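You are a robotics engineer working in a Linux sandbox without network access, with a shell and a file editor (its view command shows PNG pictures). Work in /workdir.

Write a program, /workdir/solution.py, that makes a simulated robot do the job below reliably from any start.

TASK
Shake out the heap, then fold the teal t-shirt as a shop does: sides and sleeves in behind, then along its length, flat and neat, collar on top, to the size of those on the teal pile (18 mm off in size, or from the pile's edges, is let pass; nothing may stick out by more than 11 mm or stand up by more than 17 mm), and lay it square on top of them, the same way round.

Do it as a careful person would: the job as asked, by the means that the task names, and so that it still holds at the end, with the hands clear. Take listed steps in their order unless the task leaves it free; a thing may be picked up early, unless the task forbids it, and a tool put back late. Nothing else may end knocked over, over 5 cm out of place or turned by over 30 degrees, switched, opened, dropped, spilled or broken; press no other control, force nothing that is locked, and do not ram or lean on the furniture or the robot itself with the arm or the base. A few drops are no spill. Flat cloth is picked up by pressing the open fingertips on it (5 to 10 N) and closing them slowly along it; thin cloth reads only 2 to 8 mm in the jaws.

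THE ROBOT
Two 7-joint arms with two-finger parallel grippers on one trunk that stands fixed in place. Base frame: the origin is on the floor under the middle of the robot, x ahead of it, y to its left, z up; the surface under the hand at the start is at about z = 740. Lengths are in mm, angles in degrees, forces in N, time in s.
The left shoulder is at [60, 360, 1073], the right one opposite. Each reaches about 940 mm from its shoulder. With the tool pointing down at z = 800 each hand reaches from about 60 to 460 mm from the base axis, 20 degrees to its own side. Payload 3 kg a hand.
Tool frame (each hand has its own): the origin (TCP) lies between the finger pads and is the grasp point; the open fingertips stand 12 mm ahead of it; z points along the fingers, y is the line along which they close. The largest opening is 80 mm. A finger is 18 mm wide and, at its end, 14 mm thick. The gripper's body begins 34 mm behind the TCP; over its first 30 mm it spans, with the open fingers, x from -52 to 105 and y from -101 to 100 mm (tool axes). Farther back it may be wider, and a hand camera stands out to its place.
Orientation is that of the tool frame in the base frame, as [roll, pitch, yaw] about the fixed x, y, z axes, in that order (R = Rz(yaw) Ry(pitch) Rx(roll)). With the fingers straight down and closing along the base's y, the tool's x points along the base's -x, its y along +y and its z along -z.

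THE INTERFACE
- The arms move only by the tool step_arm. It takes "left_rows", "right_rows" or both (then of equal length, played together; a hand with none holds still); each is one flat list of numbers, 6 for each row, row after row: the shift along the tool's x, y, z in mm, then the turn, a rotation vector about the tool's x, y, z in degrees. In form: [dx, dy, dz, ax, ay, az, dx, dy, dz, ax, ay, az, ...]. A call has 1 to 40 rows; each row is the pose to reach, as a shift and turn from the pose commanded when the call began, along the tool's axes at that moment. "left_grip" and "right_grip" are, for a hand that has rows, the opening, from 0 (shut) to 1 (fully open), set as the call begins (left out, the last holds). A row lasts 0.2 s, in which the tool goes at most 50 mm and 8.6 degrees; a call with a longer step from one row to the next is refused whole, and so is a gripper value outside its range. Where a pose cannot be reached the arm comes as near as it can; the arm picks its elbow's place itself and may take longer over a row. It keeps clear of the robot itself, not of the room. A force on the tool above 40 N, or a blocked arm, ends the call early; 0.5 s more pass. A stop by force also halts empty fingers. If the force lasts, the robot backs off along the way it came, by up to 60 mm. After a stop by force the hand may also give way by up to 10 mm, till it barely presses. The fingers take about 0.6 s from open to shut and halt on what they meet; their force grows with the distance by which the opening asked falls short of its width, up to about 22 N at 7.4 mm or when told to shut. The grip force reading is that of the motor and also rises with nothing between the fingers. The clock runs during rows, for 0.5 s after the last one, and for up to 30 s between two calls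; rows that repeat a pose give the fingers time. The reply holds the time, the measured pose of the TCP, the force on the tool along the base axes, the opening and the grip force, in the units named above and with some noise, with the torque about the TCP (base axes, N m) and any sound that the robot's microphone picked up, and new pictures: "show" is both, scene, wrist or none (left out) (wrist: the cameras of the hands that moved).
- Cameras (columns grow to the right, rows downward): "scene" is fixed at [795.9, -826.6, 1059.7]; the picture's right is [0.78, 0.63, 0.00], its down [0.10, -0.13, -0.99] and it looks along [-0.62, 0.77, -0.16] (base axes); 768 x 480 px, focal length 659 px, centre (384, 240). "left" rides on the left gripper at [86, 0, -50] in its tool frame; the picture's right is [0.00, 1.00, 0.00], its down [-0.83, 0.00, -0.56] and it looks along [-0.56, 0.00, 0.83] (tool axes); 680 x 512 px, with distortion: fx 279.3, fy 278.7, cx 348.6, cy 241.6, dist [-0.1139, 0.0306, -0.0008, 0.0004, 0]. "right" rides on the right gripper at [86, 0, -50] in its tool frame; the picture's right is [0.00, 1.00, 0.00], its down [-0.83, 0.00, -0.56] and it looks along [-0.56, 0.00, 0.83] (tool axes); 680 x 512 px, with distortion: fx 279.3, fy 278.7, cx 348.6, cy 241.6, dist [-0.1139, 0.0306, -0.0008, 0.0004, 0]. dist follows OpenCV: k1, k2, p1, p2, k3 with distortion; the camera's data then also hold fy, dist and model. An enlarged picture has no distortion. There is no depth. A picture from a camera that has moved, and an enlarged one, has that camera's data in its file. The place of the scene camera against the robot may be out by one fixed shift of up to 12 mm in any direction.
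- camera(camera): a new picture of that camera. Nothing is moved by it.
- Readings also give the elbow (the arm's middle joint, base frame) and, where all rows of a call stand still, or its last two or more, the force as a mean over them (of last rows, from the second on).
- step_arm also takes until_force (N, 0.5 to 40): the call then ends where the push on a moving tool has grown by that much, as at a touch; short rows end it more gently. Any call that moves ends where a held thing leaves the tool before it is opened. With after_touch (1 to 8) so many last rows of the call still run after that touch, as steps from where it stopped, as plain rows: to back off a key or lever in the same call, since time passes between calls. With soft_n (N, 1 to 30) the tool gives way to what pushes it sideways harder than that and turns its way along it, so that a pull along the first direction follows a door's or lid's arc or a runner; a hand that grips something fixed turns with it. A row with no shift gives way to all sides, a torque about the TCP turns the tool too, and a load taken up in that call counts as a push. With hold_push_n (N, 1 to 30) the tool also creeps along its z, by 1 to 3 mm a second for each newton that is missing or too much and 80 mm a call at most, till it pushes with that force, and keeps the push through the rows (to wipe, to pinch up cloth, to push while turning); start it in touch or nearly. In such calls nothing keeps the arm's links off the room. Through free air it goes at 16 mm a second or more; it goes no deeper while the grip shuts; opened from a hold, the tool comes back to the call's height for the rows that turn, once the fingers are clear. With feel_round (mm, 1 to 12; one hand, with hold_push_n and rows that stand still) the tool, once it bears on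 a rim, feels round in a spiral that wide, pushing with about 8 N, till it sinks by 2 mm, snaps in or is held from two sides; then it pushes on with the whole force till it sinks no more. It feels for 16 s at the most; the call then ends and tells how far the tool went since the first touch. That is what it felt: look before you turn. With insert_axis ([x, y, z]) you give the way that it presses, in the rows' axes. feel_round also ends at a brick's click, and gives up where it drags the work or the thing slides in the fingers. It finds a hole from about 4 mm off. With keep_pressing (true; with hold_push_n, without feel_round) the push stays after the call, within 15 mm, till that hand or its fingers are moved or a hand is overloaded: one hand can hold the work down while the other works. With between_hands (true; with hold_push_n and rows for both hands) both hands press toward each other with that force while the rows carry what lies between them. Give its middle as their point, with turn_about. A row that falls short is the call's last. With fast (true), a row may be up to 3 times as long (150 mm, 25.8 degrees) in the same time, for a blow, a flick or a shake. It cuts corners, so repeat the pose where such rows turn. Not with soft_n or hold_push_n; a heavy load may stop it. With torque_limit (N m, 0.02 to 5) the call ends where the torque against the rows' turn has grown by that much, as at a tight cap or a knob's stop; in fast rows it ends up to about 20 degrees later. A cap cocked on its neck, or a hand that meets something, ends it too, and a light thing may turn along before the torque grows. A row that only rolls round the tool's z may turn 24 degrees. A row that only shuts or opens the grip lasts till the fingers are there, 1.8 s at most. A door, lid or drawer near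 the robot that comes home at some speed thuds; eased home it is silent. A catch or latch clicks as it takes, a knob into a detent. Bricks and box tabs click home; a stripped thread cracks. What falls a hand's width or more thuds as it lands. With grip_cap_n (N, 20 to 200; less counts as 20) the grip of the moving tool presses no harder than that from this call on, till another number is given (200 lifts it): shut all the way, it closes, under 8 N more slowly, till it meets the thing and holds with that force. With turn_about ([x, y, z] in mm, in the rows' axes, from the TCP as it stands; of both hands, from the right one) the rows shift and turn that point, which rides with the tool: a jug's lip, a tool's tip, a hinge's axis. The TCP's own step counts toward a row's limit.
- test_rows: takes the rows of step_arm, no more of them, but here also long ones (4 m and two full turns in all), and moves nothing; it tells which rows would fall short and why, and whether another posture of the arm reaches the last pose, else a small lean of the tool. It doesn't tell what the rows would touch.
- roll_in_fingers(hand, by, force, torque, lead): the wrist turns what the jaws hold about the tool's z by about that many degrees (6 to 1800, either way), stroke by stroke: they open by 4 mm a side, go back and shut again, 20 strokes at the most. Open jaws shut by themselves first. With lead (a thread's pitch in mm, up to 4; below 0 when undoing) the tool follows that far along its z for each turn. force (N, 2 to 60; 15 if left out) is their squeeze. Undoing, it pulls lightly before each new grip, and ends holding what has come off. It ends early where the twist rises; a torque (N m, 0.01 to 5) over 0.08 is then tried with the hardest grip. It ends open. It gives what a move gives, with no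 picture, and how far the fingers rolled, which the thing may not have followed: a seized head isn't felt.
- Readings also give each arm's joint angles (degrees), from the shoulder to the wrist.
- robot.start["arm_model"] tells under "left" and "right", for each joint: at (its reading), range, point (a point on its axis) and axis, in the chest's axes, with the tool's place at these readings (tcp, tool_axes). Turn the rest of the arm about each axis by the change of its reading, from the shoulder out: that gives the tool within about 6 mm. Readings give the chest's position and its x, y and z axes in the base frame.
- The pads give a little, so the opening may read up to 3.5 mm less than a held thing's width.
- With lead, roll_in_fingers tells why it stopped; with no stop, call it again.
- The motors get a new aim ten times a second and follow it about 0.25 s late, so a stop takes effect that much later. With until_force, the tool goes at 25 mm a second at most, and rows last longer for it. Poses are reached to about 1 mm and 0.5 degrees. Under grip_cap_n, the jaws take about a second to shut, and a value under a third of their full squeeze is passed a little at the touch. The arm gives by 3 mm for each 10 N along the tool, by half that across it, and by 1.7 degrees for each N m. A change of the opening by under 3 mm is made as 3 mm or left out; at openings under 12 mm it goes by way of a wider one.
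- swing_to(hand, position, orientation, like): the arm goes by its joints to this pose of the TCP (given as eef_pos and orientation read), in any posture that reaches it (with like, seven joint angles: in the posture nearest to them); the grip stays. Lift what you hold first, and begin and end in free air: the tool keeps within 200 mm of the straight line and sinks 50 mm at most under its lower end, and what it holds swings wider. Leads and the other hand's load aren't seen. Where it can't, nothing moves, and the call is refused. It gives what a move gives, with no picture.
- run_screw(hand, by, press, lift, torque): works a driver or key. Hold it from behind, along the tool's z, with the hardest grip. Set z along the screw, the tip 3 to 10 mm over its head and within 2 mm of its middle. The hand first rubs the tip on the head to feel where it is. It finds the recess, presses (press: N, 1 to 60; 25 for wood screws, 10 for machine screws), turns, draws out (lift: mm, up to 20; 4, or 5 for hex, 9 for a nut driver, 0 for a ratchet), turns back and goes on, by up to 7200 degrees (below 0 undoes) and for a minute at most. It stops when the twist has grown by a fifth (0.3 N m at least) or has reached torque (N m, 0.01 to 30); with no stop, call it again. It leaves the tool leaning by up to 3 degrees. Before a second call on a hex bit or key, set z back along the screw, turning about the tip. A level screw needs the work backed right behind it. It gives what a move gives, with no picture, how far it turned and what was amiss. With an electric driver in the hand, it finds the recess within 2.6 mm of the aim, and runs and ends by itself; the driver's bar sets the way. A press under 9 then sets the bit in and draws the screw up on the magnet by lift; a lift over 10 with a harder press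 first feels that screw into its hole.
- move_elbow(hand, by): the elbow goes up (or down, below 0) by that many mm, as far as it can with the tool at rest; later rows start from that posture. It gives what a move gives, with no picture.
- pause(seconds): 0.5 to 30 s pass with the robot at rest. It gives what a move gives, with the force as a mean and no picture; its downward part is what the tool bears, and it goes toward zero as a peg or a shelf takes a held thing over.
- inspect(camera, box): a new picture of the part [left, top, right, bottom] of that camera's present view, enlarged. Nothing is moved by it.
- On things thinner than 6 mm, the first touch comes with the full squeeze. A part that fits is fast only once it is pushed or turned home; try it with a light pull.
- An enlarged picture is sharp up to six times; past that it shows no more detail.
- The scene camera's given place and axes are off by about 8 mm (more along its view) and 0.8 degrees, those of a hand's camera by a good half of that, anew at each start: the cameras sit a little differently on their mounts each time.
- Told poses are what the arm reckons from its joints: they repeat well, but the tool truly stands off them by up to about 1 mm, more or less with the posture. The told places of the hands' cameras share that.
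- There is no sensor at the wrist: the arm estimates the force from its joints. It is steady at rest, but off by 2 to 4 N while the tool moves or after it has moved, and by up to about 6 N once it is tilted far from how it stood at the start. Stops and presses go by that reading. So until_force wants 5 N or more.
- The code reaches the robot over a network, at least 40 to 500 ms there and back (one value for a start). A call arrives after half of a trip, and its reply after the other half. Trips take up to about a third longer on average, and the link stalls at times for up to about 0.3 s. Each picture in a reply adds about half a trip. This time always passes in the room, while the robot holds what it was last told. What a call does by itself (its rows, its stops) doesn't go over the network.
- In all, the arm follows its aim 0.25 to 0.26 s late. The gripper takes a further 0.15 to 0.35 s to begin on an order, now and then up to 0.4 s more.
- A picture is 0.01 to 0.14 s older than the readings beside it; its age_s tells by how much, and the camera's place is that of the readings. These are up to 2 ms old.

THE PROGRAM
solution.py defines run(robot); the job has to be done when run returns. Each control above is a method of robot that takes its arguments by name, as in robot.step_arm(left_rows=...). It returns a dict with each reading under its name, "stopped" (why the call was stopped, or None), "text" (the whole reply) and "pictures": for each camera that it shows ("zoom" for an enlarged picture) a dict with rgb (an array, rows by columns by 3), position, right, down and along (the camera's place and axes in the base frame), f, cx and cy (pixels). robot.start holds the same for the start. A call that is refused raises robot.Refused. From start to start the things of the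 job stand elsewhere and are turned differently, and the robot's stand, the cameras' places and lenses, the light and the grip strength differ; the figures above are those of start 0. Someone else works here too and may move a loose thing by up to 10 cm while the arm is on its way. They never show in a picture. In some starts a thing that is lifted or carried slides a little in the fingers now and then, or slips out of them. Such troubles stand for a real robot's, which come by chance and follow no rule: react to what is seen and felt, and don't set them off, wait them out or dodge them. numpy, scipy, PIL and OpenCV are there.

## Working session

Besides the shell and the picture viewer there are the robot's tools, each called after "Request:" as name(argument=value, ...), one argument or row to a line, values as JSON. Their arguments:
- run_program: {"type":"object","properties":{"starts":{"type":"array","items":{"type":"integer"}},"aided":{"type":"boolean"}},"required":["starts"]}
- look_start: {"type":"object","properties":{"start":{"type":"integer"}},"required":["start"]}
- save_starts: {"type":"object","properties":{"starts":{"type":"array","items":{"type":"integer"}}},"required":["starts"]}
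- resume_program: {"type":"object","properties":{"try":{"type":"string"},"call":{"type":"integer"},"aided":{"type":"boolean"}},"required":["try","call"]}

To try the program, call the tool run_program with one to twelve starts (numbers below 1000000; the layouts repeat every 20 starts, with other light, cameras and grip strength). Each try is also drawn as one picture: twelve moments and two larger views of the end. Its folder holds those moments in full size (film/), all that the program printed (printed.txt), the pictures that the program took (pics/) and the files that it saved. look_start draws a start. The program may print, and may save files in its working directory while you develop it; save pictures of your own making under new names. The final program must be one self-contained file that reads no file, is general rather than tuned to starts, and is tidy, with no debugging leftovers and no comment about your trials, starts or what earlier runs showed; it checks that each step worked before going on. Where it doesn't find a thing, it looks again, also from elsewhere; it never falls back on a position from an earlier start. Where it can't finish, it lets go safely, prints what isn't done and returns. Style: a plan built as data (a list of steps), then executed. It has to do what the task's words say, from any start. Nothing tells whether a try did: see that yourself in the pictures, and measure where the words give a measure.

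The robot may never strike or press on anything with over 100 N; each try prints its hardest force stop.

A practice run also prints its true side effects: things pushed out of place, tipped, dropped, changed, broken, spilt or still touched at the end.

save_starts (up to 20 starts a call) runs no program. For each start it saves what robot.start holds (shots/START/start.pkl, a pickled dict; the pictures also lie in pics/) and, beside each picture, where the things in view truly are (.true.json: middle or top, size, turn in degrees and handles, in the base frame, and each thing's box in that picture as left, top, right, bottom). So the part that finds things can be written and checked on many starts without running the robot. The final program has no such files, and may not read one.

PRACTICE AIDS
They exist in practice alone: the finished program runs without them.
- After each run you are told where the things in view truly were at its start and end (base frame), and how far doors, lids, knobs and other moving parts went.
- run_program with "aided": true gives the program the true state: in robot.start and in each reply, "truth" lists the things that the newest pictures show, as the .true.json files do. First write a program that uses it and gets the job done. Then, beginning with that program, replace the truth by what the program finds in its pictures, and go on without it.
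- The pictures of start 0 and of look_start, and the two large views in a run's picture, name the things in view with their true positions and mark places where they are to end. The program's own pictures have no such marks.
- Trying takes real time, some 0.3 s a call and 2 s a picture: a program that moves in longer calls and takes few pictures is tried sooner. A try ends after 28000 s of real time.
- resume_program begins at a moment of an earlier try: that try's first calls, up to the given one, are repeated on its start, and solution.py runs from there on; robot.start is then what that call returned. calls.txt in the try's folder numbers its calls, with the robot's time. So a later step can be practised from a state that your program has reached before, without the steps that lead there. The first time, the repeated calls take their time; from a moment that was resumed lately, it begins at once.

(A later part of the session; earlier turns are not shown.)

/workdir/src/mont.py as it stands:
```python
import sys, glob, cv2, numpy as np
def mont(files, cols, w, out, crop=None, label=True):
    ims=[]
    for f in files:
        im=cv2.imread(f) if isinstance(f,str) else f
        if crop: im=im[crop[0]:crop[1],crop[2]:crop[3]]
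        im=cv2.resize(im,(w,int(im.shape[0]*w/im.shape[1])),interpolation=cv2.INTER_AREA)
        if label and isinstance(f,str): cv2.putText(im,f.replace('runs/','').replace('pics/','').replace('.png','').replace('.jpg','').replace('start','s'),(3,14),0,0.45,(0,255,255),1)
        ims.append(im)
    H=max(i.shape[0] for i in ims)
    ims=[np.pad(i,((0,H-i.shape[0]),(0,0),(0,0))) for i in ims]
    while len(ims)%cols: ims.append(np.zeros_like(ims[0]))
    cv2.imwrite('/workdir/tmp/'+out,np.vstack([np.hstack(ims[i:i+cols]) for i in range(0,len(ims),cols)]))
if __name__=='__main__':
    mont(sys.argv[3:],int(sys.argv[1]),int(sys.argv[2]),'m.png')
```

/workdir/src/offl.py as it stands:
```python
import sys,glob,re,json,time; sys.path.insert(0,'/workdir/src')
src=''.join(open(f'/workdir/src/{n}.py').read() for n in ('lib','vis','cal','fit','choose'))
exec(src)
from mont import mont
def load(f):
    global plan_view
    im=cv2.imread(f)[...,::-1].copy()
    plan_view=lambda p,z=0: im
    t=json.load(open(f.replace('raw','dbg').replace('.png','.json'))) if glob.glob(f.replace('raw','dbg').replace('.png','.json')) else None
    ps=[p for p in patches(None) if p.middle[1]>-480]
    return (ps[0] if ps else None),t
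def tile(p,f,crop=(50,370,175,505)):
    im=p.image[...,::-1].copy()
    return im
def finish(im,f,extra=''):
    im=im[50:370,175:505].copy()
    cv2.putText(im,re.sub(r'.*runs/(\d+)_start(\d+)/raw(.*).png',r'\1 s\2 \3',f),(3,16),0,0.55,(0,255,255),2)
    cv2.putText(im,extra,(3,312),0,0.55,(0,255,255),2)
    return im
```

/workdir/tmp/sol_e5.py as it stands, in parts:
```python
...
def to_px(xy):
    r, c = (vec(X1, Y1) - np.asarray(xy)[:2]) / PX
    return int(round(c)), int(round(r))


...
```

View /workdir/tmp/m.png

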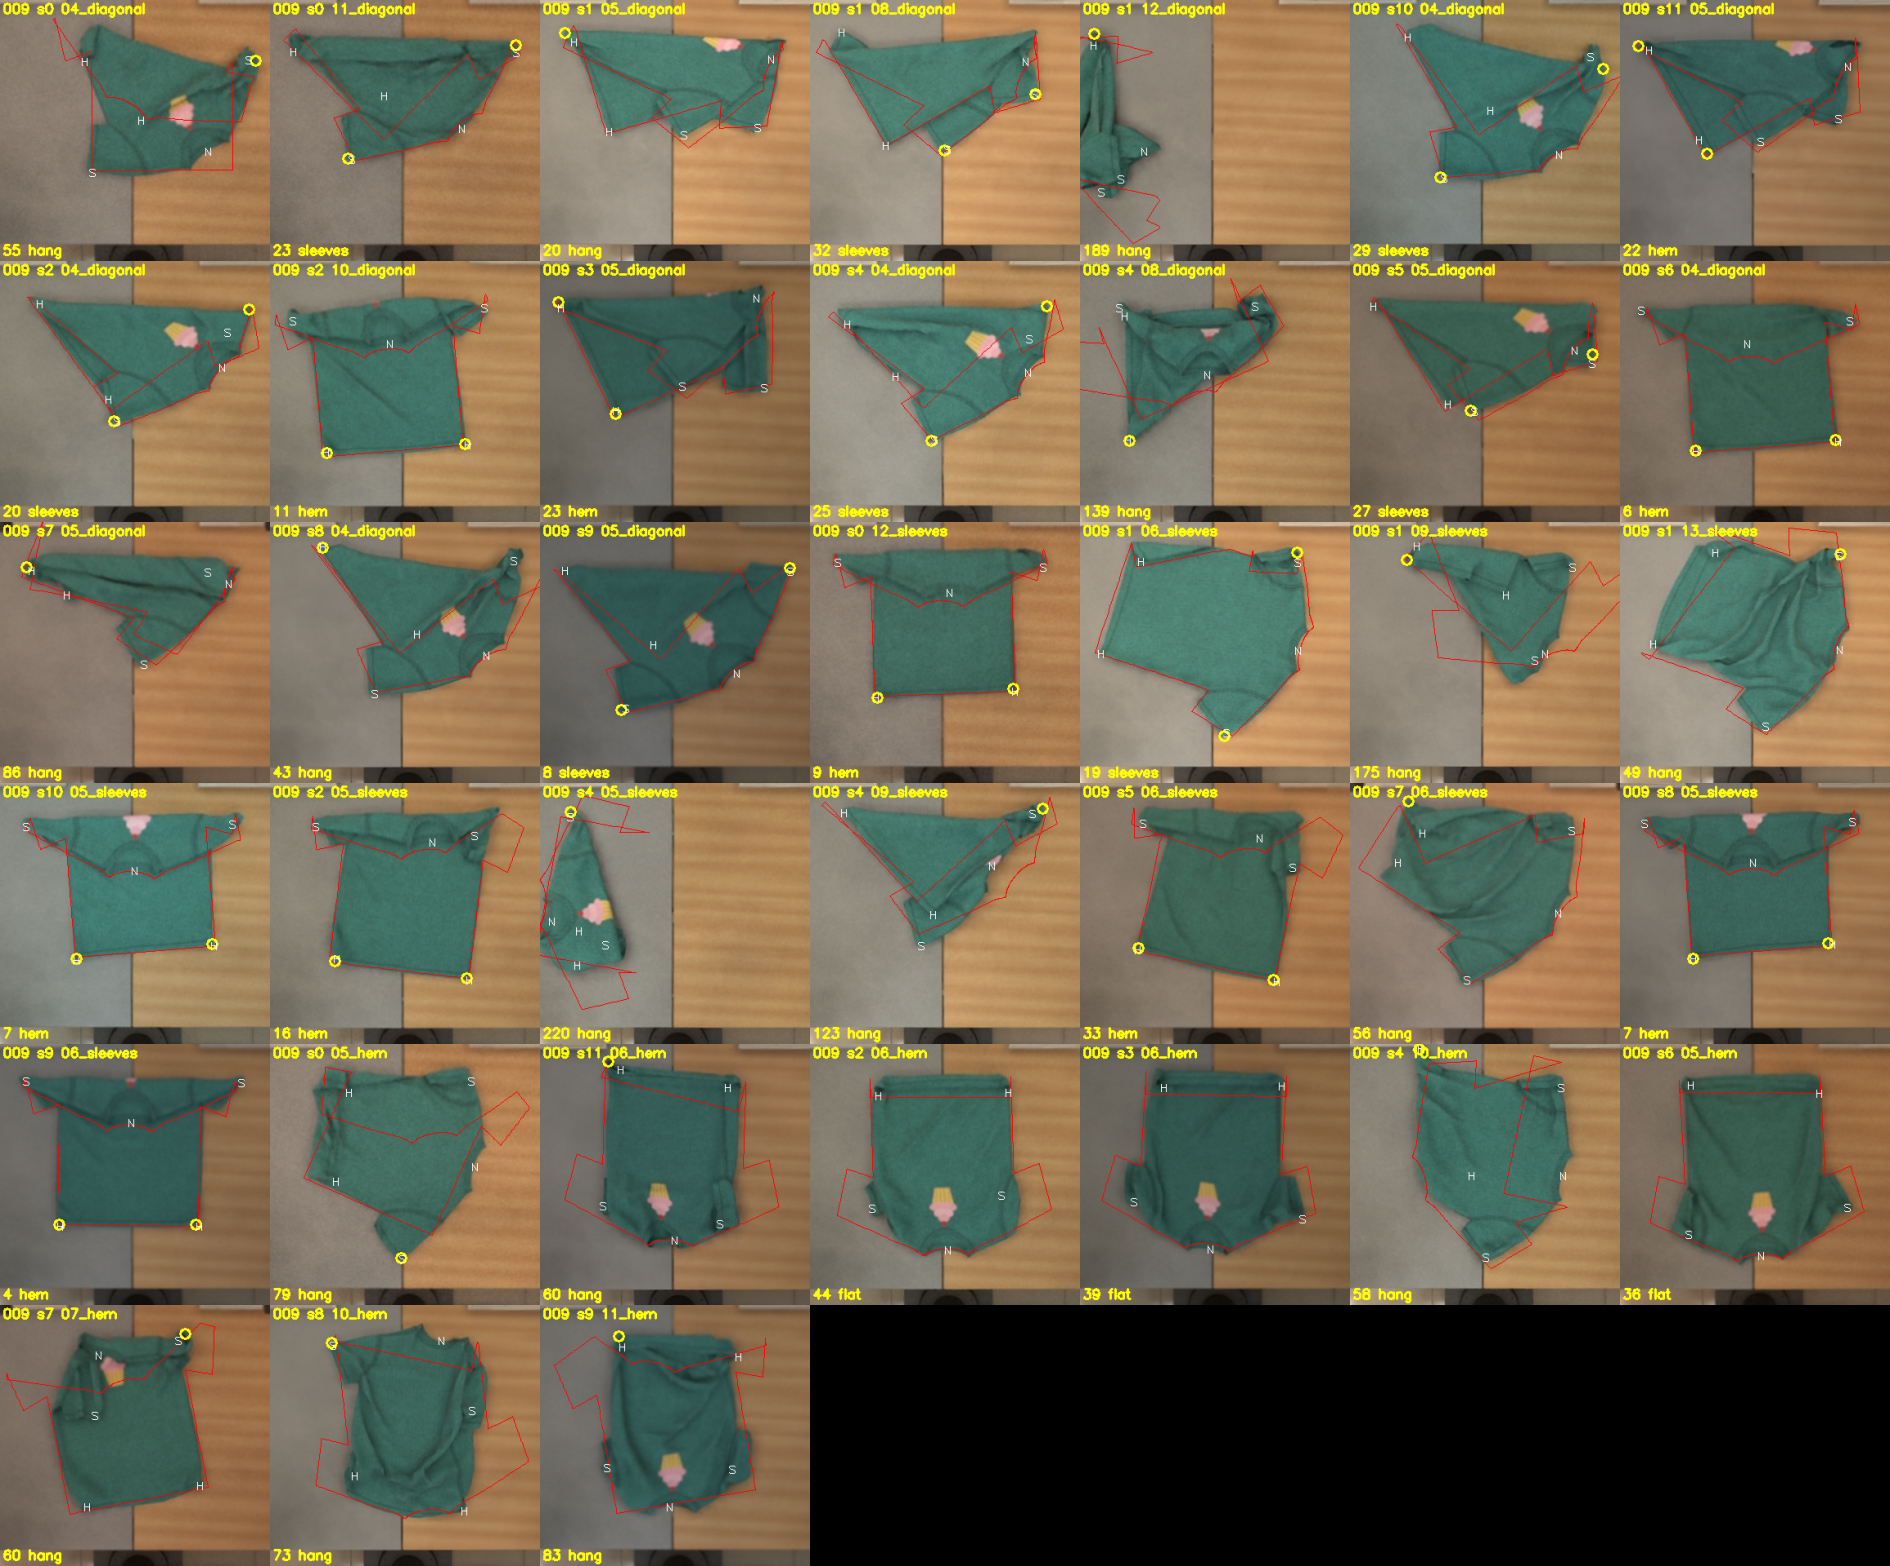

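```bash
cd /workdir && ls runs/009_start10 runs/009_start10/pics runs/010_start10 runs/011_start5 | head -150; grep -n -E "^#|   T " runs/009_start10/log.txt | awk '/^[0-9]+:#/{s=$0} /   T /{print s, $0}' | cut -c1-220
```

```text
runs/009_start10:
calls.txt
dbg00_pile.json
dbg00_pile.png
dbg01_heap.json
dbg01_heap.png
dbg02_heap.json
dbg02_heap.png
dbg03_tail.json
dbg03_tail.png
dbg04_diagonal.json
dbg04_diagonal.png
dbg05_sleeves.json
dbg05_sleeves.png
dbg06_hem.json
dbg06_hem.png
dbg07_shoulders.json
dbg07_shoulders.png
dbg08_side.json
dbg08_side.png
dbg09_strip.json
dbg09_strip.png
dbg10_packet.json
dbg10_packet.png
dbg11_done.json
dbg11_done.png
film
film.png
log.txt
pics
printed.txt
raw00_pile.png
raw01_heap.png
raw02_heap.png
raw03_tail.png
raw04_diagonal.png
raw05_sleeves.png
raw06_hem.png
raw07_shoulders.png
raw08_side.png
raw09_strip.png
raw10_packet.png
raw11_done.png
solution.py

runs/009_start10/pics:
000_left.json
000_left.png
000_right.json
000_right.png
000_scene.json
000_scene.png
001_left.json
001_left.png
001_right.json
001_right.png
002_left.json
002_left.png
002_right.json
002_right.png
004_left.json
004_left.png
004_right.json
004_right.png
005_left.json
005_left.png
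005_right.json
005_right.png
007_left.json
007_left.png
007_right.json
007_right.png
010_right.json
010_right.png
012_right.json
012_right.png
015_right.json
015_right.png
026_right.json
026_right.png
033_left.json
033_left.png
048_right.json
048_right.png
063_right.json
063_right.png
077_right.json
077_right.png
091_right.json
091_right.png
096_left.json
096_left.png
096_right.json
096_right.png
097_left.json
097_left.png
097_right.json
097_right.png
101_right.json
101_right.png
105_left.json
105_left.png
105_right.json
105_right.png
106_left.json
106_left.png
106_right.json
106_right.png
110_right.json
110_right.png
115_left.json
115_left.png
115_right.json
115_right.png
116_left.json
116_left.png
116_right.json
116_right.png
121_right.json
121_right.png
126_left.json
126_left.png
126_right.json
126_right.png
127_left.json
127_left.png
127_right.json
127_right.png
127_scene.json
127_scene.png
128_left.json
128_left.png
128_right.json
128_right.png
129_left.json
129_left.png
129_right.json
129_right.png
130_left.json
130_left.png
130_right.json
130_right.png
132_right.json
132_right.png
133_zoom.json
133_zoom.png

runs/010_start10:
calls.txt
film
3:#2 survey t=3.2 wall=5 stop=None 6:   T [[416, -270, 742], [492, -252, 741], [514, -373, 741], [436, -202, 743], [588, -328, 741]] 0.17 868.0
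7:#3 survey t=5.9 wall=8 stop=None 10:   T [[416, -270, 742], [492, -252, 741], [514, -373, 741], [436, -202, 743], [588, -328, 741]] 0.17 868.0
11:#4 survey t=8.5 wall=10 stop=None 14:   T [[416, -270, 742], [492, -252, 741], [514, -373, 741], [436, -202, 743], [588, -328, 741]] 0.17 868.0
15:#5 survey t=10.9 wall=13 stop=None 18:   T [[416, -270, 742], [492, -252, 741], [514, -373, 741], [436, -202, 743], [588, -328, 741]] 0.17 868.0
19:#6 survey t=13.5 wall=16 stop=None 22:   T [[416, -270, 742], [492, -252, 741], [514, -373, 741], [436, -202, 743], [588, -328, 741]] 0.17 868.0
24:#7 overview t=26.1 wall=56 stop=None 27:   T [[416, -270, 742], [492, -252, 741], [514, -373, 741], [436, -202, 743], [588, -328, 741]] 0.17 868.0
28:#9 pile look t=28.5 wall=59 stop=None 30:   T [[416, -270, 742], [492, -252, 741], [514, -373, 741], [436, -202, 743], [588, -328, 741]] 0.17 868.0
32:#11 heap look t=31.2 wall=62 stop=None 34:   T [[416, -270, 742], [492, -252, 741], [514, -373, 741], [436, -202, 743], [588, -328, 741]] 0.17 868.0
35:#13 heap t=34.0 wall=72 stop=None 37:   T [[416, -270, 742], [492, -252, 741], [514, -373, 741], [436, -202, 743], [589, -328, 742]] 0.17 841.0
38:#14 shut t=39.7 wall=133 stop=None 40:   T [[416, -270, 742], [492, -252, 741], [513, -373, 741], [436, -202, 743], [589, -327, 742]] 0.17 846.0
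41:#15 lift t=42.1 wall=159 stop=None 43:   T [[452, -290, 965], [447, -230, 1050], [556, -294, 963], [395, -266, 902], [550, -195, 951]] 0.12 1213.0
44:#16 shake t=45.0 wall=195 stop=None 46:   T [[459, -293, 946], [457, -238, 1044], [561, -245, 924], [498, -277, 897], [515, -221, 937]] 0.09 1208.0
47:#17 drag t=48.2 wall=230 stop=None 49:   T [[450, -153, 761], [422, -37, 758], [569, -97, 741], [395, -150, 741], [501, -100, 741]] 0.2 819.0
50:#18 release t=51.2 wall=260 stop=None 52:   T [[451, -153, 757], [421, -39, 758], [569, -96, 741], [395, -150, 741], [501, -100, 741]] 0.21 805.0
53:#19 look heap t=54.5 wall=267 stop=None 56:   T [[451, -153, 757], [421, -39, 758], [569, -96, 741], [395, -150, 741], [501, -100, 741]] 0.21 806.0
59:#21 hover t=59.0 wall=275 stop=None 61:   T [[458, -146, 747], [421, -39, 758], [569, -96, 741], [396, -150, 741], [501, -100, 741]] 0.21 806.0
62:#22 touch t=60.5 wall=289 stop=None 64:   T [[458, -146, 741], [421, -39, 758], [569, -96, 741], [398, -149, 740], [501, -100, 741]] 0.21 805.0
65:#23 shut t=63.1 wall=315 stop=None 67:   T [[435, -146, 741], [420, -39, 758], [569, -96, 741], [418, -145, 740], [501, -100, 741]] 0.2 805.0
68:#24 drag t=70.8 wall=398 stop=None 71:   T [[472, -135, 742], [493, 102, 746], [457, 14, 741], [481, -373, 760], [470, -192, 749]] 0.3 806.0
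72:#26 hover t=74.3 wall=432 stop=None 74:   T [[472, -135, 742], [493, 102, 746], [457, 14, 741], [481, -372, 760], [470, -192, 749]] 0.3 806.0
75:#27 touch t=75.8 wall=445 stop=None 77:   T [[472, -135, 742], [493, 103, 742], [457, 14, 741], [481, -372, 760], [470, -192, 749]] 0.3 806.0
78:#28 shut t=78.6 wall=474 stop=None 80:   T [[472, -135, 742], [494, 96, 749], [458, 14, 741], [481, -372, 760], [470, -192, 749]] 0.3 806.0
81:#29 lift t=81.5 wall=510 stop=None 84:   T [[420, 10, 913], [436, 248, 1145], [404, 99, 786], [430, -189, 1117], [413, -149, 904]] 0.19 1166.0
85:#30 taut t=85.2 wall=538 stop=stopped in row 15 (right hand): the force on the tool changed by as much as was asked; the commanded pose now lies on the row's line, as far along as the tool got 88:   T [[455, 18, 989],
90:#31 ease t=86.0 wall=543 stop=None 93:   T [[455, 15, 980], [438, 302, 1146], [399, 104, 830], [431, -241, 1118], [417, -152, 919]] 0.16 1166.0
94:#32 shake t=88.8 wall=576 stop=None 97:   T [[412, 24, 962], [439, 302, 1144], [473, 100, 851], [433, -240, 1117], [447, -147, 924]] 0.21 1166.0
98:#33 lay t=93.2 wall=618 stop=None 101:   T [[584, 35, 746], [727, 301, 761], [393, 126, 749], [713, -233, 742], [475, -144, 743]] 0.68 782.0
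102:#34 release t=96.2 wall=639 stop=None 105:   T [[578, 10, 747], [758, 211, 741], [412, 122, 749], [710, -236, 741], [470, -158, 742]] 0.65 776.0
106:#35 look diagonal t=100.0 wall=644 stop=None 109:   T [[578, 10, 747], [758, 211, 741], [412, 122, 749], [710, -236, 741], [470, -158, 742]] 0.65 776.0
113:#37 hover t=105.7 wall=652 stop=None 116:   T [[578, 10, 747], [758, 211, 741], [409, 122, 747], [710, -236, 741], [470, -158, 742]] 0.65 776.0
117:#38 touch t=107.1 wall=661 stop=None 120:   T [[578, 10, 747], [758, 211, 741], [408, 122, 745], [710, -236, 741], [470, -158, 742]] 0.65 776.0
121:#39 shut t=108.3 wall=670 stop=stopped in row 1 (right hand): the force on the tool passed its limit at 40 N (the readings are from after the stop); the commanded pose is now the measured one 124:   T [[578, 10, 747]
125:#40 lift t=111.8 wall=708 stop=None 128:   T [[399, -170, 887], [440, 154, 825], [426, 230, 1198], [424, -156, 1195], [358, 19, 1042]] 0.2 1227.0
129:#41 taut t=115.5 wall=740 stop=None 132:   T [[433, -162, 907], [441, 153, 859], [425, 299, 1198], [425, -226, 1196], [411, 19, 1103]] 0.12 1226.0
134:#42 ease t=116.5 wall=747 stop=None 137:   T [[432, -165, 900], [441, 153, 851], [426, 292, 1198], [425, -218, 1197], [413, 18, 1092]] 0.12 1227.0
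138:#43 shake t=119.2 wall=780 stop=None 141:   T [[459, -162, 900], [529, 123, 873], [428, 292, 1196], [427, -218, 1196], [353, 20, 1121]] 0.3 1225.0
142:#44 lay t=124.4 wall=844 stop=None 145:   T [[451, -170, 742], [415, 166, 744], [744, 293, 752], [745, -217, 753], [636, 24, 746]] 0.68 783.0
146:#45 release t=127.4 wall=864 stop=None 149:   T [[451, -170, 742], [415, 166, 744], [743, 288, 750], [748, -215, 741], [635, 24, 746]] 0.69 767.0
150:#46 look sleeves t=131.7 wall=868 stop=None 153:   T [[451, -170, 742], [415, 166, 744], [743, 288, 750], [748, -215, 741], [635, 24, 746]] 0.69 767.0
157:#48 hover t=135.6 wall=874 stop=None 160:   T [[451, -170, 742], [415, 166, 744], [743, 288, 750], [748, -215, 741], [635, 24, 746]] 0.69 767.0
161:#49 touch t=137.1 wall=885 stop=None 164:   T [[451, -172, 742], [415, 167, 743], [743, 288, 750], [748, -215, 741], [635, 24, 746]] 0.69 767.0
165:#50 shut t=140.4 wall=915 stop=None 168:   T [[450, -171, 751], [423, 161, 753], [743, 287, 750], [739, -214, 741], [633, 25, 746]] 0.66 768.0
169:#51 lift t=143.8 wall=944 stop=None 172:   T [[412, -111, 1285], [423, 153, 1287], [416, 174, 887], [486, -125, 920], [455, -5, 824]] 0.14 1298.0
173:#52 taut t=146.9 wall=965 stop=stopped in row 11 (right hand): the force on the tool changed by as much as was asked; the commanded pose now lies on the row's line, as far along as the tool got 176:   T [[413, -157, 
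178:#53 ease t=147.7 wall=970 stop=None 181:   T [[413, -149, 1287], [424, 191, 1288], [409, 176, 888], [515, -141, 925], [456, -10, 832]] 0.12 1300.0
182:#54 shake t=150.6 wall=995 stop=None 185:   T [[417, -150, 1285], [427, 192, 1286], [416, 200, 886], [507, -137, 913], [475, -8, 833]] 0.14 1298.0
186:#55 lay t=156.0 wall=1039 stop=None 189:   T [[732, -147, 762], [742, 189, 763], [415, 224, 741], [470, -125, 741], [330, -18, 744]] 0.81 775.0
190:#56 release t=159.1 wall=1060 stop=None 193:   T [[812, -151, 756], [771, 171, 761], [417, 224, 741], [470, -125, 741], [330, -18, 743]] 0.86 769.0
194:#57 look hem t=163.0 wall=1065 stop=None 197:   T [[812, -151, 755], [771, 171, 761], [417, 224, 741], [470, -125, 741], [330, -18, 743]] 0.86 769.0
201:#59 hover t=167.1 wall=1072 stop=None 204:   T [[812, -151, 755], [771, 171, 761], [417, 225, 741], [470, -125, 741], [330, -18, 743]] 0.86 765.0
205:#60 touch t=168.6 wall=1083 stop=None 208:   T [[812, -151, 755], [771, 172, 761], [417, 225, 741], [470, -125, 741], [330, -18, 743]] 0.86 765.0
209:#61 shut t=170.2 wall=1096 stop=None 212:   T [[811, -152, 755], [771, 172, 761], [418, 227, 741], [472, -126, 741], [346, -15, 742]] 0.83 765.0
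213:#62 lift t=173.4 wall=1119 stop=None 216:   T [[504, -117, 821], [481, 169, 810], [476, 216, 1151], [385, -95, 1157], [408, 28, 1155]] 0.16 1241.0
217:#63 taut t=176.3 wall=1136 stop=stopped in row 11 (right hand): the force on the tool changed by as much as was asked; the commanded pose now lies on the row's line, as far along as the tool got 220:   T [[487, -134,
222:#64 ease t=177.1 wall=1141 stop=None 225:   T [[487, -138, 819], [473, 171, 809], [476, 254, 1151], [385, -128, 1158], [401, 29, 1215]] 0.14 1245.0
226:#65 shake t=180.0 wall=1165 stop=None 229:   T [[461, -154, 817], [465, 175, 809], [491, 193, 1151], [402, -131, 1150], [400, 29, 1219]] 0.18 1248.0
230:#66 lay t=185.3 wall=1200 stop=None 233:   T [[354, -151, 747], [337, 175, 746], [696, 202, 741], [677, -130, 765], [722, 29, 765]] 0.84 793.0
234:#67 release t=187.9 wall=1217 stop=None 237:   T [[354, -150, 747], [340, 175, 746], [699, 201, 741], [683, -128, 761], [804, 20, 742]] 0.92 767.0
238:#68 look shoulders t=191.8 wall=1224 stop=None 241:   T [[354, -150, 747], [340, 175, 746], [699, 201, 741], [683, -128, 761], [804, 20, 742]] 0.92 767.0
246:#70 hover t=195.8 wall=1231 stop=None 249:   T [[354, -150, 747], [340, 175, 747], [698, 201, 741], [683, -128, 761], [804, 20, 742]] 0.92 767.0
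250:#71 touch t=197.2 wall=1239 stop=None 253:   T [[354, -150, 747], [340, 177, 746], [697, 201, 741], [683, -128, 761], [804, 20, 742]] 0.92 767.0
254:#72 shut t=198.7 wall=1251 stop=None 257:   T [[353, -148, 746], [343, 150, 755], [696, 196, 741], [683, -128, 761], [803, 22, 742]] 0.9 767.0
258:#73 fold up t=200.6 wall=1270 stop=None 261:   T [[353, -148, 746], [345, 115, 784], [707, 136, 787], [683, -128, 761], [803, 22, 742]] 0.79 822.0
262:#74 fold down t=202.6 wall=1288 stop=None 265:   T [[353, -148, 746], [344, 82, 763], [720, 66, 751], [683, -128, 761], [804, 21, 742]] 0.74 771.0
266:#75 release t=205.3 wall=1307 stop=None 269:   T [[353, -148, 746], [347, 64, 768], [716, 54, 756], [683, -128, 761], [804, 21, 742]] 0.74 780.0
270:#76 look side t=209.6 wall=1314 stop=None 273:   T [[353, -148, 746], [347, 64, 768], [716, 54, 756], [683, -128, 761], [804, 21, 742]] 0.74 780.0
277:#78 hover t=214.1 wall=1322 stop=None 280:   T [[353, -148, 746], [347, 64, 768], [716, 54, 756], [683, -128, 761], [804, 21, 742]] 0.74 780.0
281:#79 touch t=215.6 wall=1330 stop=None 284:   T [[353, -148, 745], [347, 64, 768], [716, 54, 756], [682, -128, 761], [804, 21, 742]] 0.74 779.0
285:#80 shut t=217.7 wall=1346 stop=None 288:   T [[351, -140, 745], [346, 63, 767], [716, 54, 756], [683, -120, 760], [804, 21, 742]] 0.71 779.0
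289:#81 fold up t=219.6 wall=1361 stop=None 292:   T [[350, -104, 775], [346, 63, 767], [716, 54, 756], [683, -65, 770], [804, 21, 742]] 0.6 822.0
293:#82 fold down t=221.6 wall=1379 stop=None 296:   T [[349, -68, 752], [346, 63, 767], [716, 54, 756], [678, -30, 745], [804, 21, 742]] 0.54 790.0
297:#83 release t=224.6 wall=1399 stop=None 300:   T [[347, -50, 754], [346, 63, 767], [716, 54, 756], [678, -30, 745], [804, 21, 742]] 0.54 786.0
301:#84 look strip t=228.0 wall=1404 stop=None 304:   T [[347, -50, 754], [346, 63, 767], [716, 54, 756], [678, -30, 745], [804, 21, 742]] 0.54 786.0
307:#86 hover t=232.2 wall=1410 stop=None 310:   T [[347, -48, 755], [347, 66, 767], [716, 54, 756], [678, -30, 745], [804, 21, 742]] 0.54 786.0
311:#87 touch t=233.7 wall=1420 stop=None 314:   T [[348, -49, 754], [349, 78, 767], [716, 54, 756], [678, -30, 745], [804, 21, 742]] 0.54 786.0
315:#88 shut t=235.4 wall=1433 stop=None 318:   T [[369, -49, 769], [369, 79, 756], [715, 55, 756], [678, -31, 745], [804, 22, 742]] 0.52 785.0
319:#89 fold up t=239.6 wall=1467 stop=None 322:   T [[577, -41, 935], [564, 77, 917], [715, 54, 756], [678, -31, 745], [804, 22, 742]] 0.32 935.0
323:#90 fold down t=243.9 wall=1505 stop=None 326:   T [[774, -39, 786], [757, 78, 774], [717, 55, 754], [678, -31, 745], [804, 22, 742]] 0.27 787.0
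327:#91 release t=251.5 wall=1562 stop=None 330:   T [[808, -37, 758], [809, 83, 769], [716, 55, 755], [678, -30, 745], [804, 22, 742]] 0.27 789.0
331:#92 look packet t=255.1 wall=1567 stop=None 334:   T [[808, -37, 758], [809, 83, 769], [716, 55, 755], [678, -30, 745], [804, 22, 742]] 0.27 789.0
338:#95 hover t=264.4 wall=1579 stop=None 340:   T [[808, -37, 758], [809, 83, 769], [716, 55, 755], [678, -30, 745], [804, 22, 742]] 0.27 789.0
341:#96 touch t=265.8 wall=1590 stop=None 343:   T [[808, -37, 758], [809, 83, 769], [716, 55, 755], [678, -30, 744], [804, 22, 742]] 0.27 789.0
344:#97 shut t=267.5 wall=1607 stop=None 346:   T [[811, -27, 758], [809, 87, 768], [716, 56, 755], [678, -22, 744], [805, 27, 742]] 0.25 792.0
347:#98 raise t=274.0 wall=1684 stop=None 350:   T [[797, 99, 996], [794, 114, 808], [735, 135, 741], [684, 75, 983], [804, 62, 942]] 0.11 1078.0
351:#99 carry t=281.5 wall=1755 stop=None 354:   T [[557, -740, 995], [566, -725, 811], [518, -617, 792], [445, -748, 983], [560, -782, 942]] 0.16 1078.0
355:#100 lay t=284.6 wall=1793 stop=None 358:   T [[570, -638, 835], [557, -749, 775], [517, -619, 793], [459, -676, 839], [571, -699, 796]] 0.17 923.0
359:#101 lay t=287.1 wall=1825 stop=None 362:   T [[581, -603, 783], [557, -746, 779], [521, -615, 783], [470, -615, 811], [583, -666, 783]] 0.24 854.0
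363:#102 release t=289.7 wall=1854 stop=None 366:   T [[588, -593, 783], [557, -743, 780], [521, -615, 783], [468, -611, 811], [585, -659, 783]] 0.26 837.0
367:#103 final look t=291.9 wall=1858 stop=None 369:   T [[588, -593, 783], [557, -743, 780], [521, -615, 783], [468, -611, 811], [585, -659, 783]] 0.26 837.0
```

```bash
cd /workdir && grep -h "truth" runs/009_start10/log.txt | cut -c1-900; cat runs/009_start10/printed.txt | head -20; cat runs/012_start0/log.txt | grep -E "BOXES|AIM|TURN|push" | cut -c1-250
```

```text
   truth {'name': 'teal t-shirt', 'centre': [478.0, -34.0, 762.0], 'corners': [[476.0, 96.0, 788.0], [389.0, -160.0, 750.0], [582.0, -92.0, 745.0], [525.0, 109.0, 763.0]], 'top_z': 806.0, 'own_corners': [[451.0, -153.0, 757.0], [421.0, -39.0, 758.0], [569.0, -96.0, 741.0], [395.0, -150.0, 741.0]], 'lies_open': 0.21, 'neck': [501.0, -100.0, 741.0]}
   truth {'name': 'teal t-shirt', 'centre': [617.0, -41.0, 747.0], 'corners': [[495.0, -213.0, 744.0], [729.0, -259.0, 749.0], [766.0, 212.0, 746.0], [415.0, 131.0, 749.0]], 'top_z': 776.0, 'own_corners': [[578.0, 10.0, 747.0], [758.0, 211.0, 741.0], [412.0, 122.0, 749.0], [710.0, -236.0, 741.0]], 'lies_open': 0.65, 'neck': [470.0, -158.0, 742.0]}
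   truth {'name': 'teal t-shirt', 'centre': [651.0, 9.0, 745.0], 'corners': [[415.0, 166.0, 744.0], [451.0, -172.0, 753.0], [765.0, -230.0, 763.0], [756.0, 289.0, 752.0]], 'top_z': 767.0, 'own_corners': [[451.0, -170.0, 742.0], [415.0, 166.0, 744.0], [743.0, 288.0, 750.0], [748.0, -215.0, 741.0]], 'lies_open': 0.69, 'neck': [635.0, 24.0, 746.0]}
   truth {'name': 'teal t-shirt', 'centre': [544.0, 4.0, 746.0], 'corners': [[401.0, 225.0, 749.0], [388.0, -169.0, 745.0], [815.0, -149.0, 745.0], [777.0, 169.0, 753.0]], 'top_z': 769.0, 'own_corners': [[812.0, -151.0, 755.0], [771.0, 171.0, 761.0], [417.0, 224.0, 741.0], [470.0, -125.0, 741.0]], 'lies_open': 0.86, 'neck': [330.0, -18.0, 743.0]}
   truth {'name': 'teal t-shirt', 'centre': [596.0, 13.0, 744.0], 'corners': [[340.0, 175.0, 746.0], [348.0, -160.0, 753.0], [774.0, -155.0, 746.0], [737.0, 226.0, 742.0]], 'top_z': 767.0, 'own_corners': [[354.0, -150.0, 747.0], [340.0, 175.0, 746.0], [699.0, 201.0, 741.0], [683.0, -128.0, 761.0]], 'lies_open': 0.92, 'neck': [804.0, 20.0, 742.0]}
   truth {'name': 'teal t-shirt', 'centre': [596.0, -11.0, 746.0], 'corners': [[343.0, 118.0, 745.0], [346.0, -156.0, 752.0], [774.0, -155.0, 747.0], [797.0, 112.0, 750.0]], 'top_z': 780.0, 'own_corners': [[353.0, -148.0, 746.0], [347.0, 64.0, 768.0], [716.0, 54.0, 756.0], [683.0, -128.0, 761.0]], 'lies_open': 0.74, 'neck': [804.0, 21.0, 742.0]}
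   truth {'name': 'teal t-shirt', 'centre': [594.0, 14.0, 748.0], 'corners': [[343.0, 117.0, 745.0], [341.0, -81.0, 745.0], [787.0, -85.0, 747.0], [797.0, 112.0, 750.0]], 'top_z': 786.0, 'own_corners': [[347.0, -50.0, 754.0], [346.0, 63.0, 767.0], [716.0, 54.0, 756.0], [678.0, -30.0, 745.0]], 'lies_open': 0.54, 'neck': [804.0, 21.0, 742.0]}
   truth {'name': 'teal t-shirt', 'centre': [691.0, 15.0, 753.0], 'corners': [[587.0, 115.0, 749.0], [584.0, -88.0, 755.0], [800.0, -84.0, 768.0], [797.0, 113.0, 748.0]], 'top_z': 789.0, 'own_corners': [[808.0, -37.0, 758.0], [809.0, 83.0, 769.0], [716.0, 55.0, 755.0], [678.0, -30.0, 745.0]], 'lies_open': 0.27, 'neck': [804.0, 22.0, 742.0]}
   truth {'name': 'teal t-shirt', 'centre': [475.0, -636.0, 797.0], 'corners': [[386.0, -726.0, 791.0], [571.0, -757.0, 779.0], [568.0, -545.0, 818.0], [385.0, -536.0, 815.0]], 'top_z': 837.0, 'own_corners': [[588.0, -593.0, 783.0], [557.0, -743.0, 780.0], [521.0, -615.0, 783.0], [468.0, -611.0, 811.0]], 'lies_open': 0.26, 'neck': [585.0, -659.0, 783.0]}
BOXES start [([474.0, -704.0, 771.0], -12.0, 0), ([484.0, -707.0, 750.0], -15.0, 0)]
AIM [ 515. -591.] -15.0
#24 push t=71.5 wall=178 stop=None
BOXES straight [([503.0, -590.0, 771.0], -12.0, 0)]
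TURN 15 SLIP 0
AIM [ 521. -341.] 3.0
#29 push t=87.6 wall=191 stop=None
BOXES curve [([514.0, -343.0, 771.0], 6.0, 0)]
AIM [ 506. -592.] -9.0
#34 push t=105.6 wall=205 stop=None
BOXES back [([509.0, -583.0, 771.0], -13.0, 0)]
AIM [ 496. -641.] -13.0
#39 push t=121.8 wall=217 stop=None
BOXES upper only [([492.0, -634.0, 771.0], -18.0, 0), ([510.0, -612.0, 750.0], -14.0, 0)]
```

```bash
cd /workdir && python3 src/mont.py 4 480 runs/009_start10/pics/{096_left,097_left,097_right,106_left,115_left,116_left,121_right,126_left,127_left,129_left,130_left,133_zoom}.png
```

```text
(no output)
```

View /workdir/tmp/m.png

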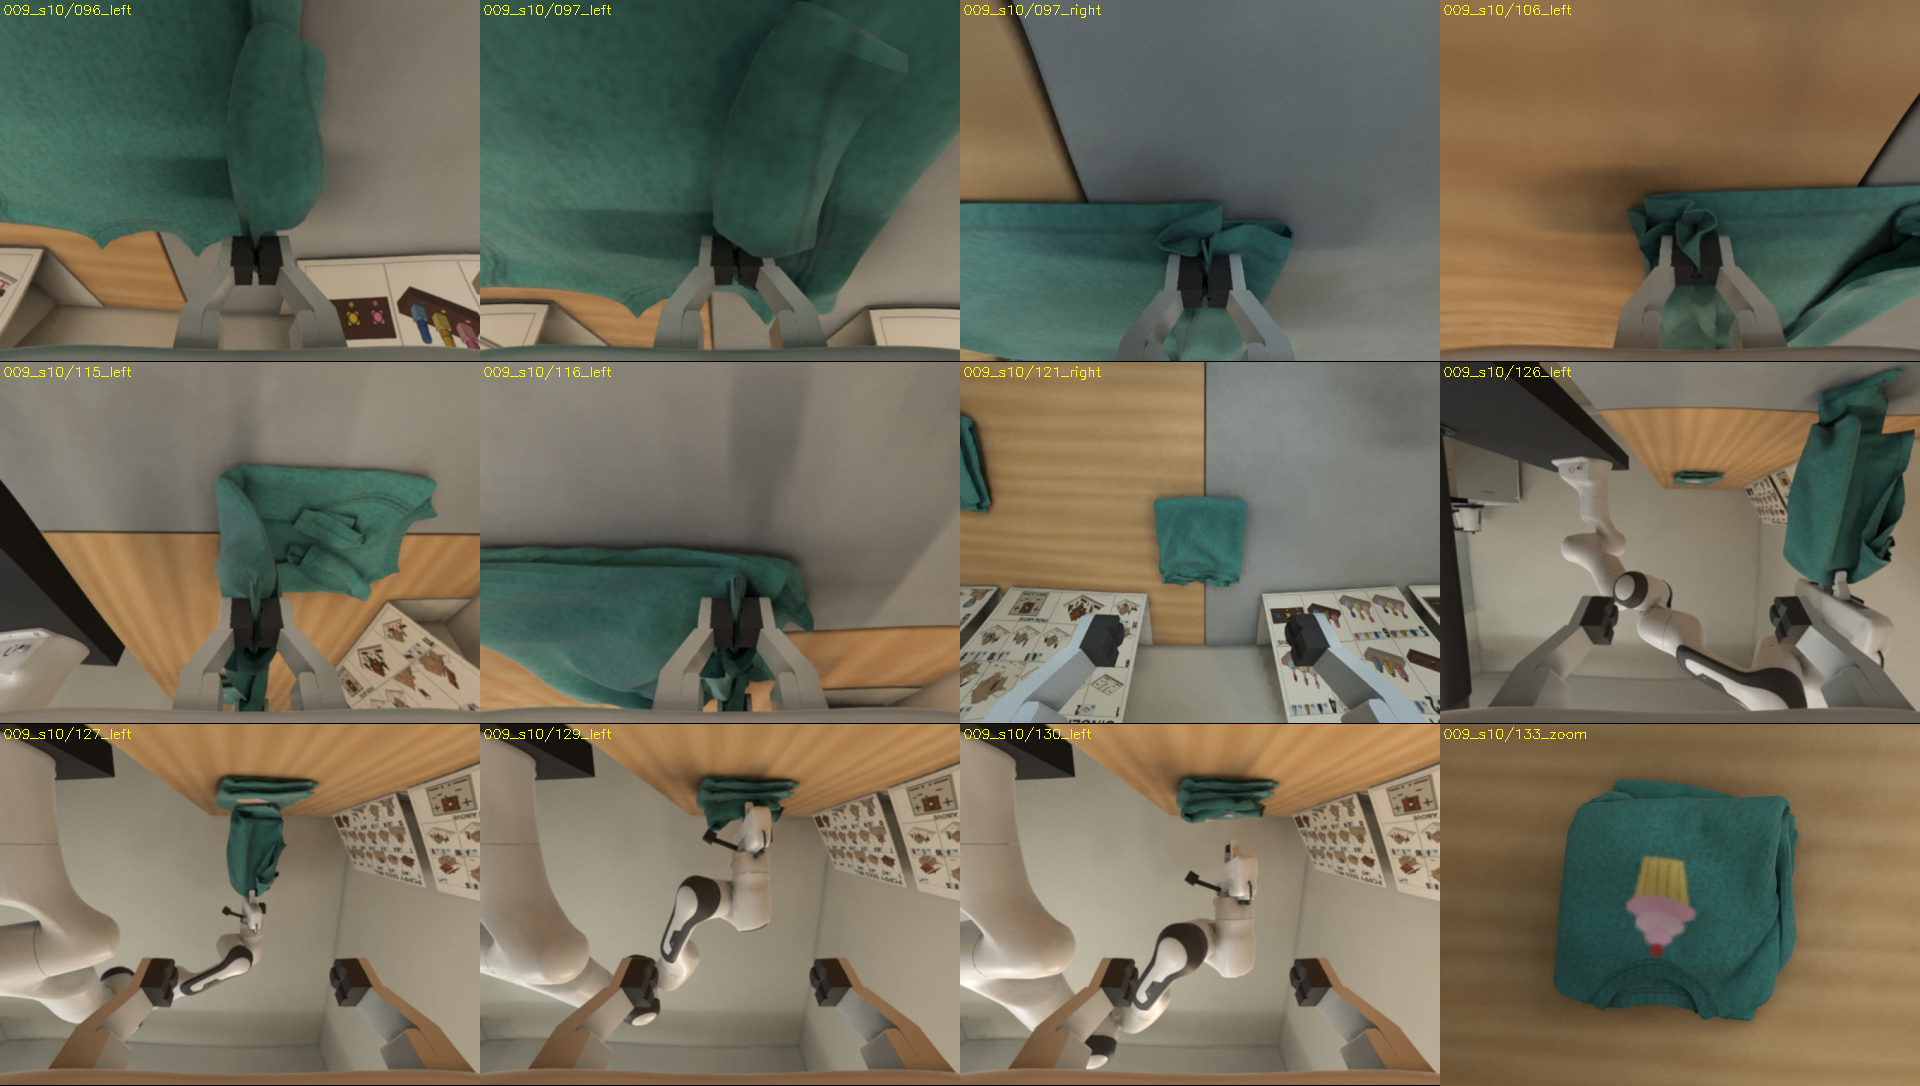

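```bash
cd /workdir && cat > tmp/t_hem.py <<'E'
exec(open('/workdir/src/offl.py').read())
fs=sorted(glob.glob('runs/009_start*/raw*_hem.png'))
ims=[]
for f in fs:
    p,t=load(f)
    if t is None or t['lies_open']<0.78: continue
    im=p.image[...,::-1].copy()
    im=np.clip(im*1.5,0,255).astype('u1')
    for q,s in zip(t['own_corners']+[t['neck']],'HHSSN'): cv2.drawMarker(im,to_px(q),(0,255,255),0,4)
    ims.append(cv2.resize(finish(im,f,str(t['lies_open'])),None,fx=1.5,fy=1.5,interpolation=cv2.INTER_CUBIC))
print(len(ims)); mont(ims,4,480,'m.png')
E
python3 tmp/t_hem.py
```

```text
11
```

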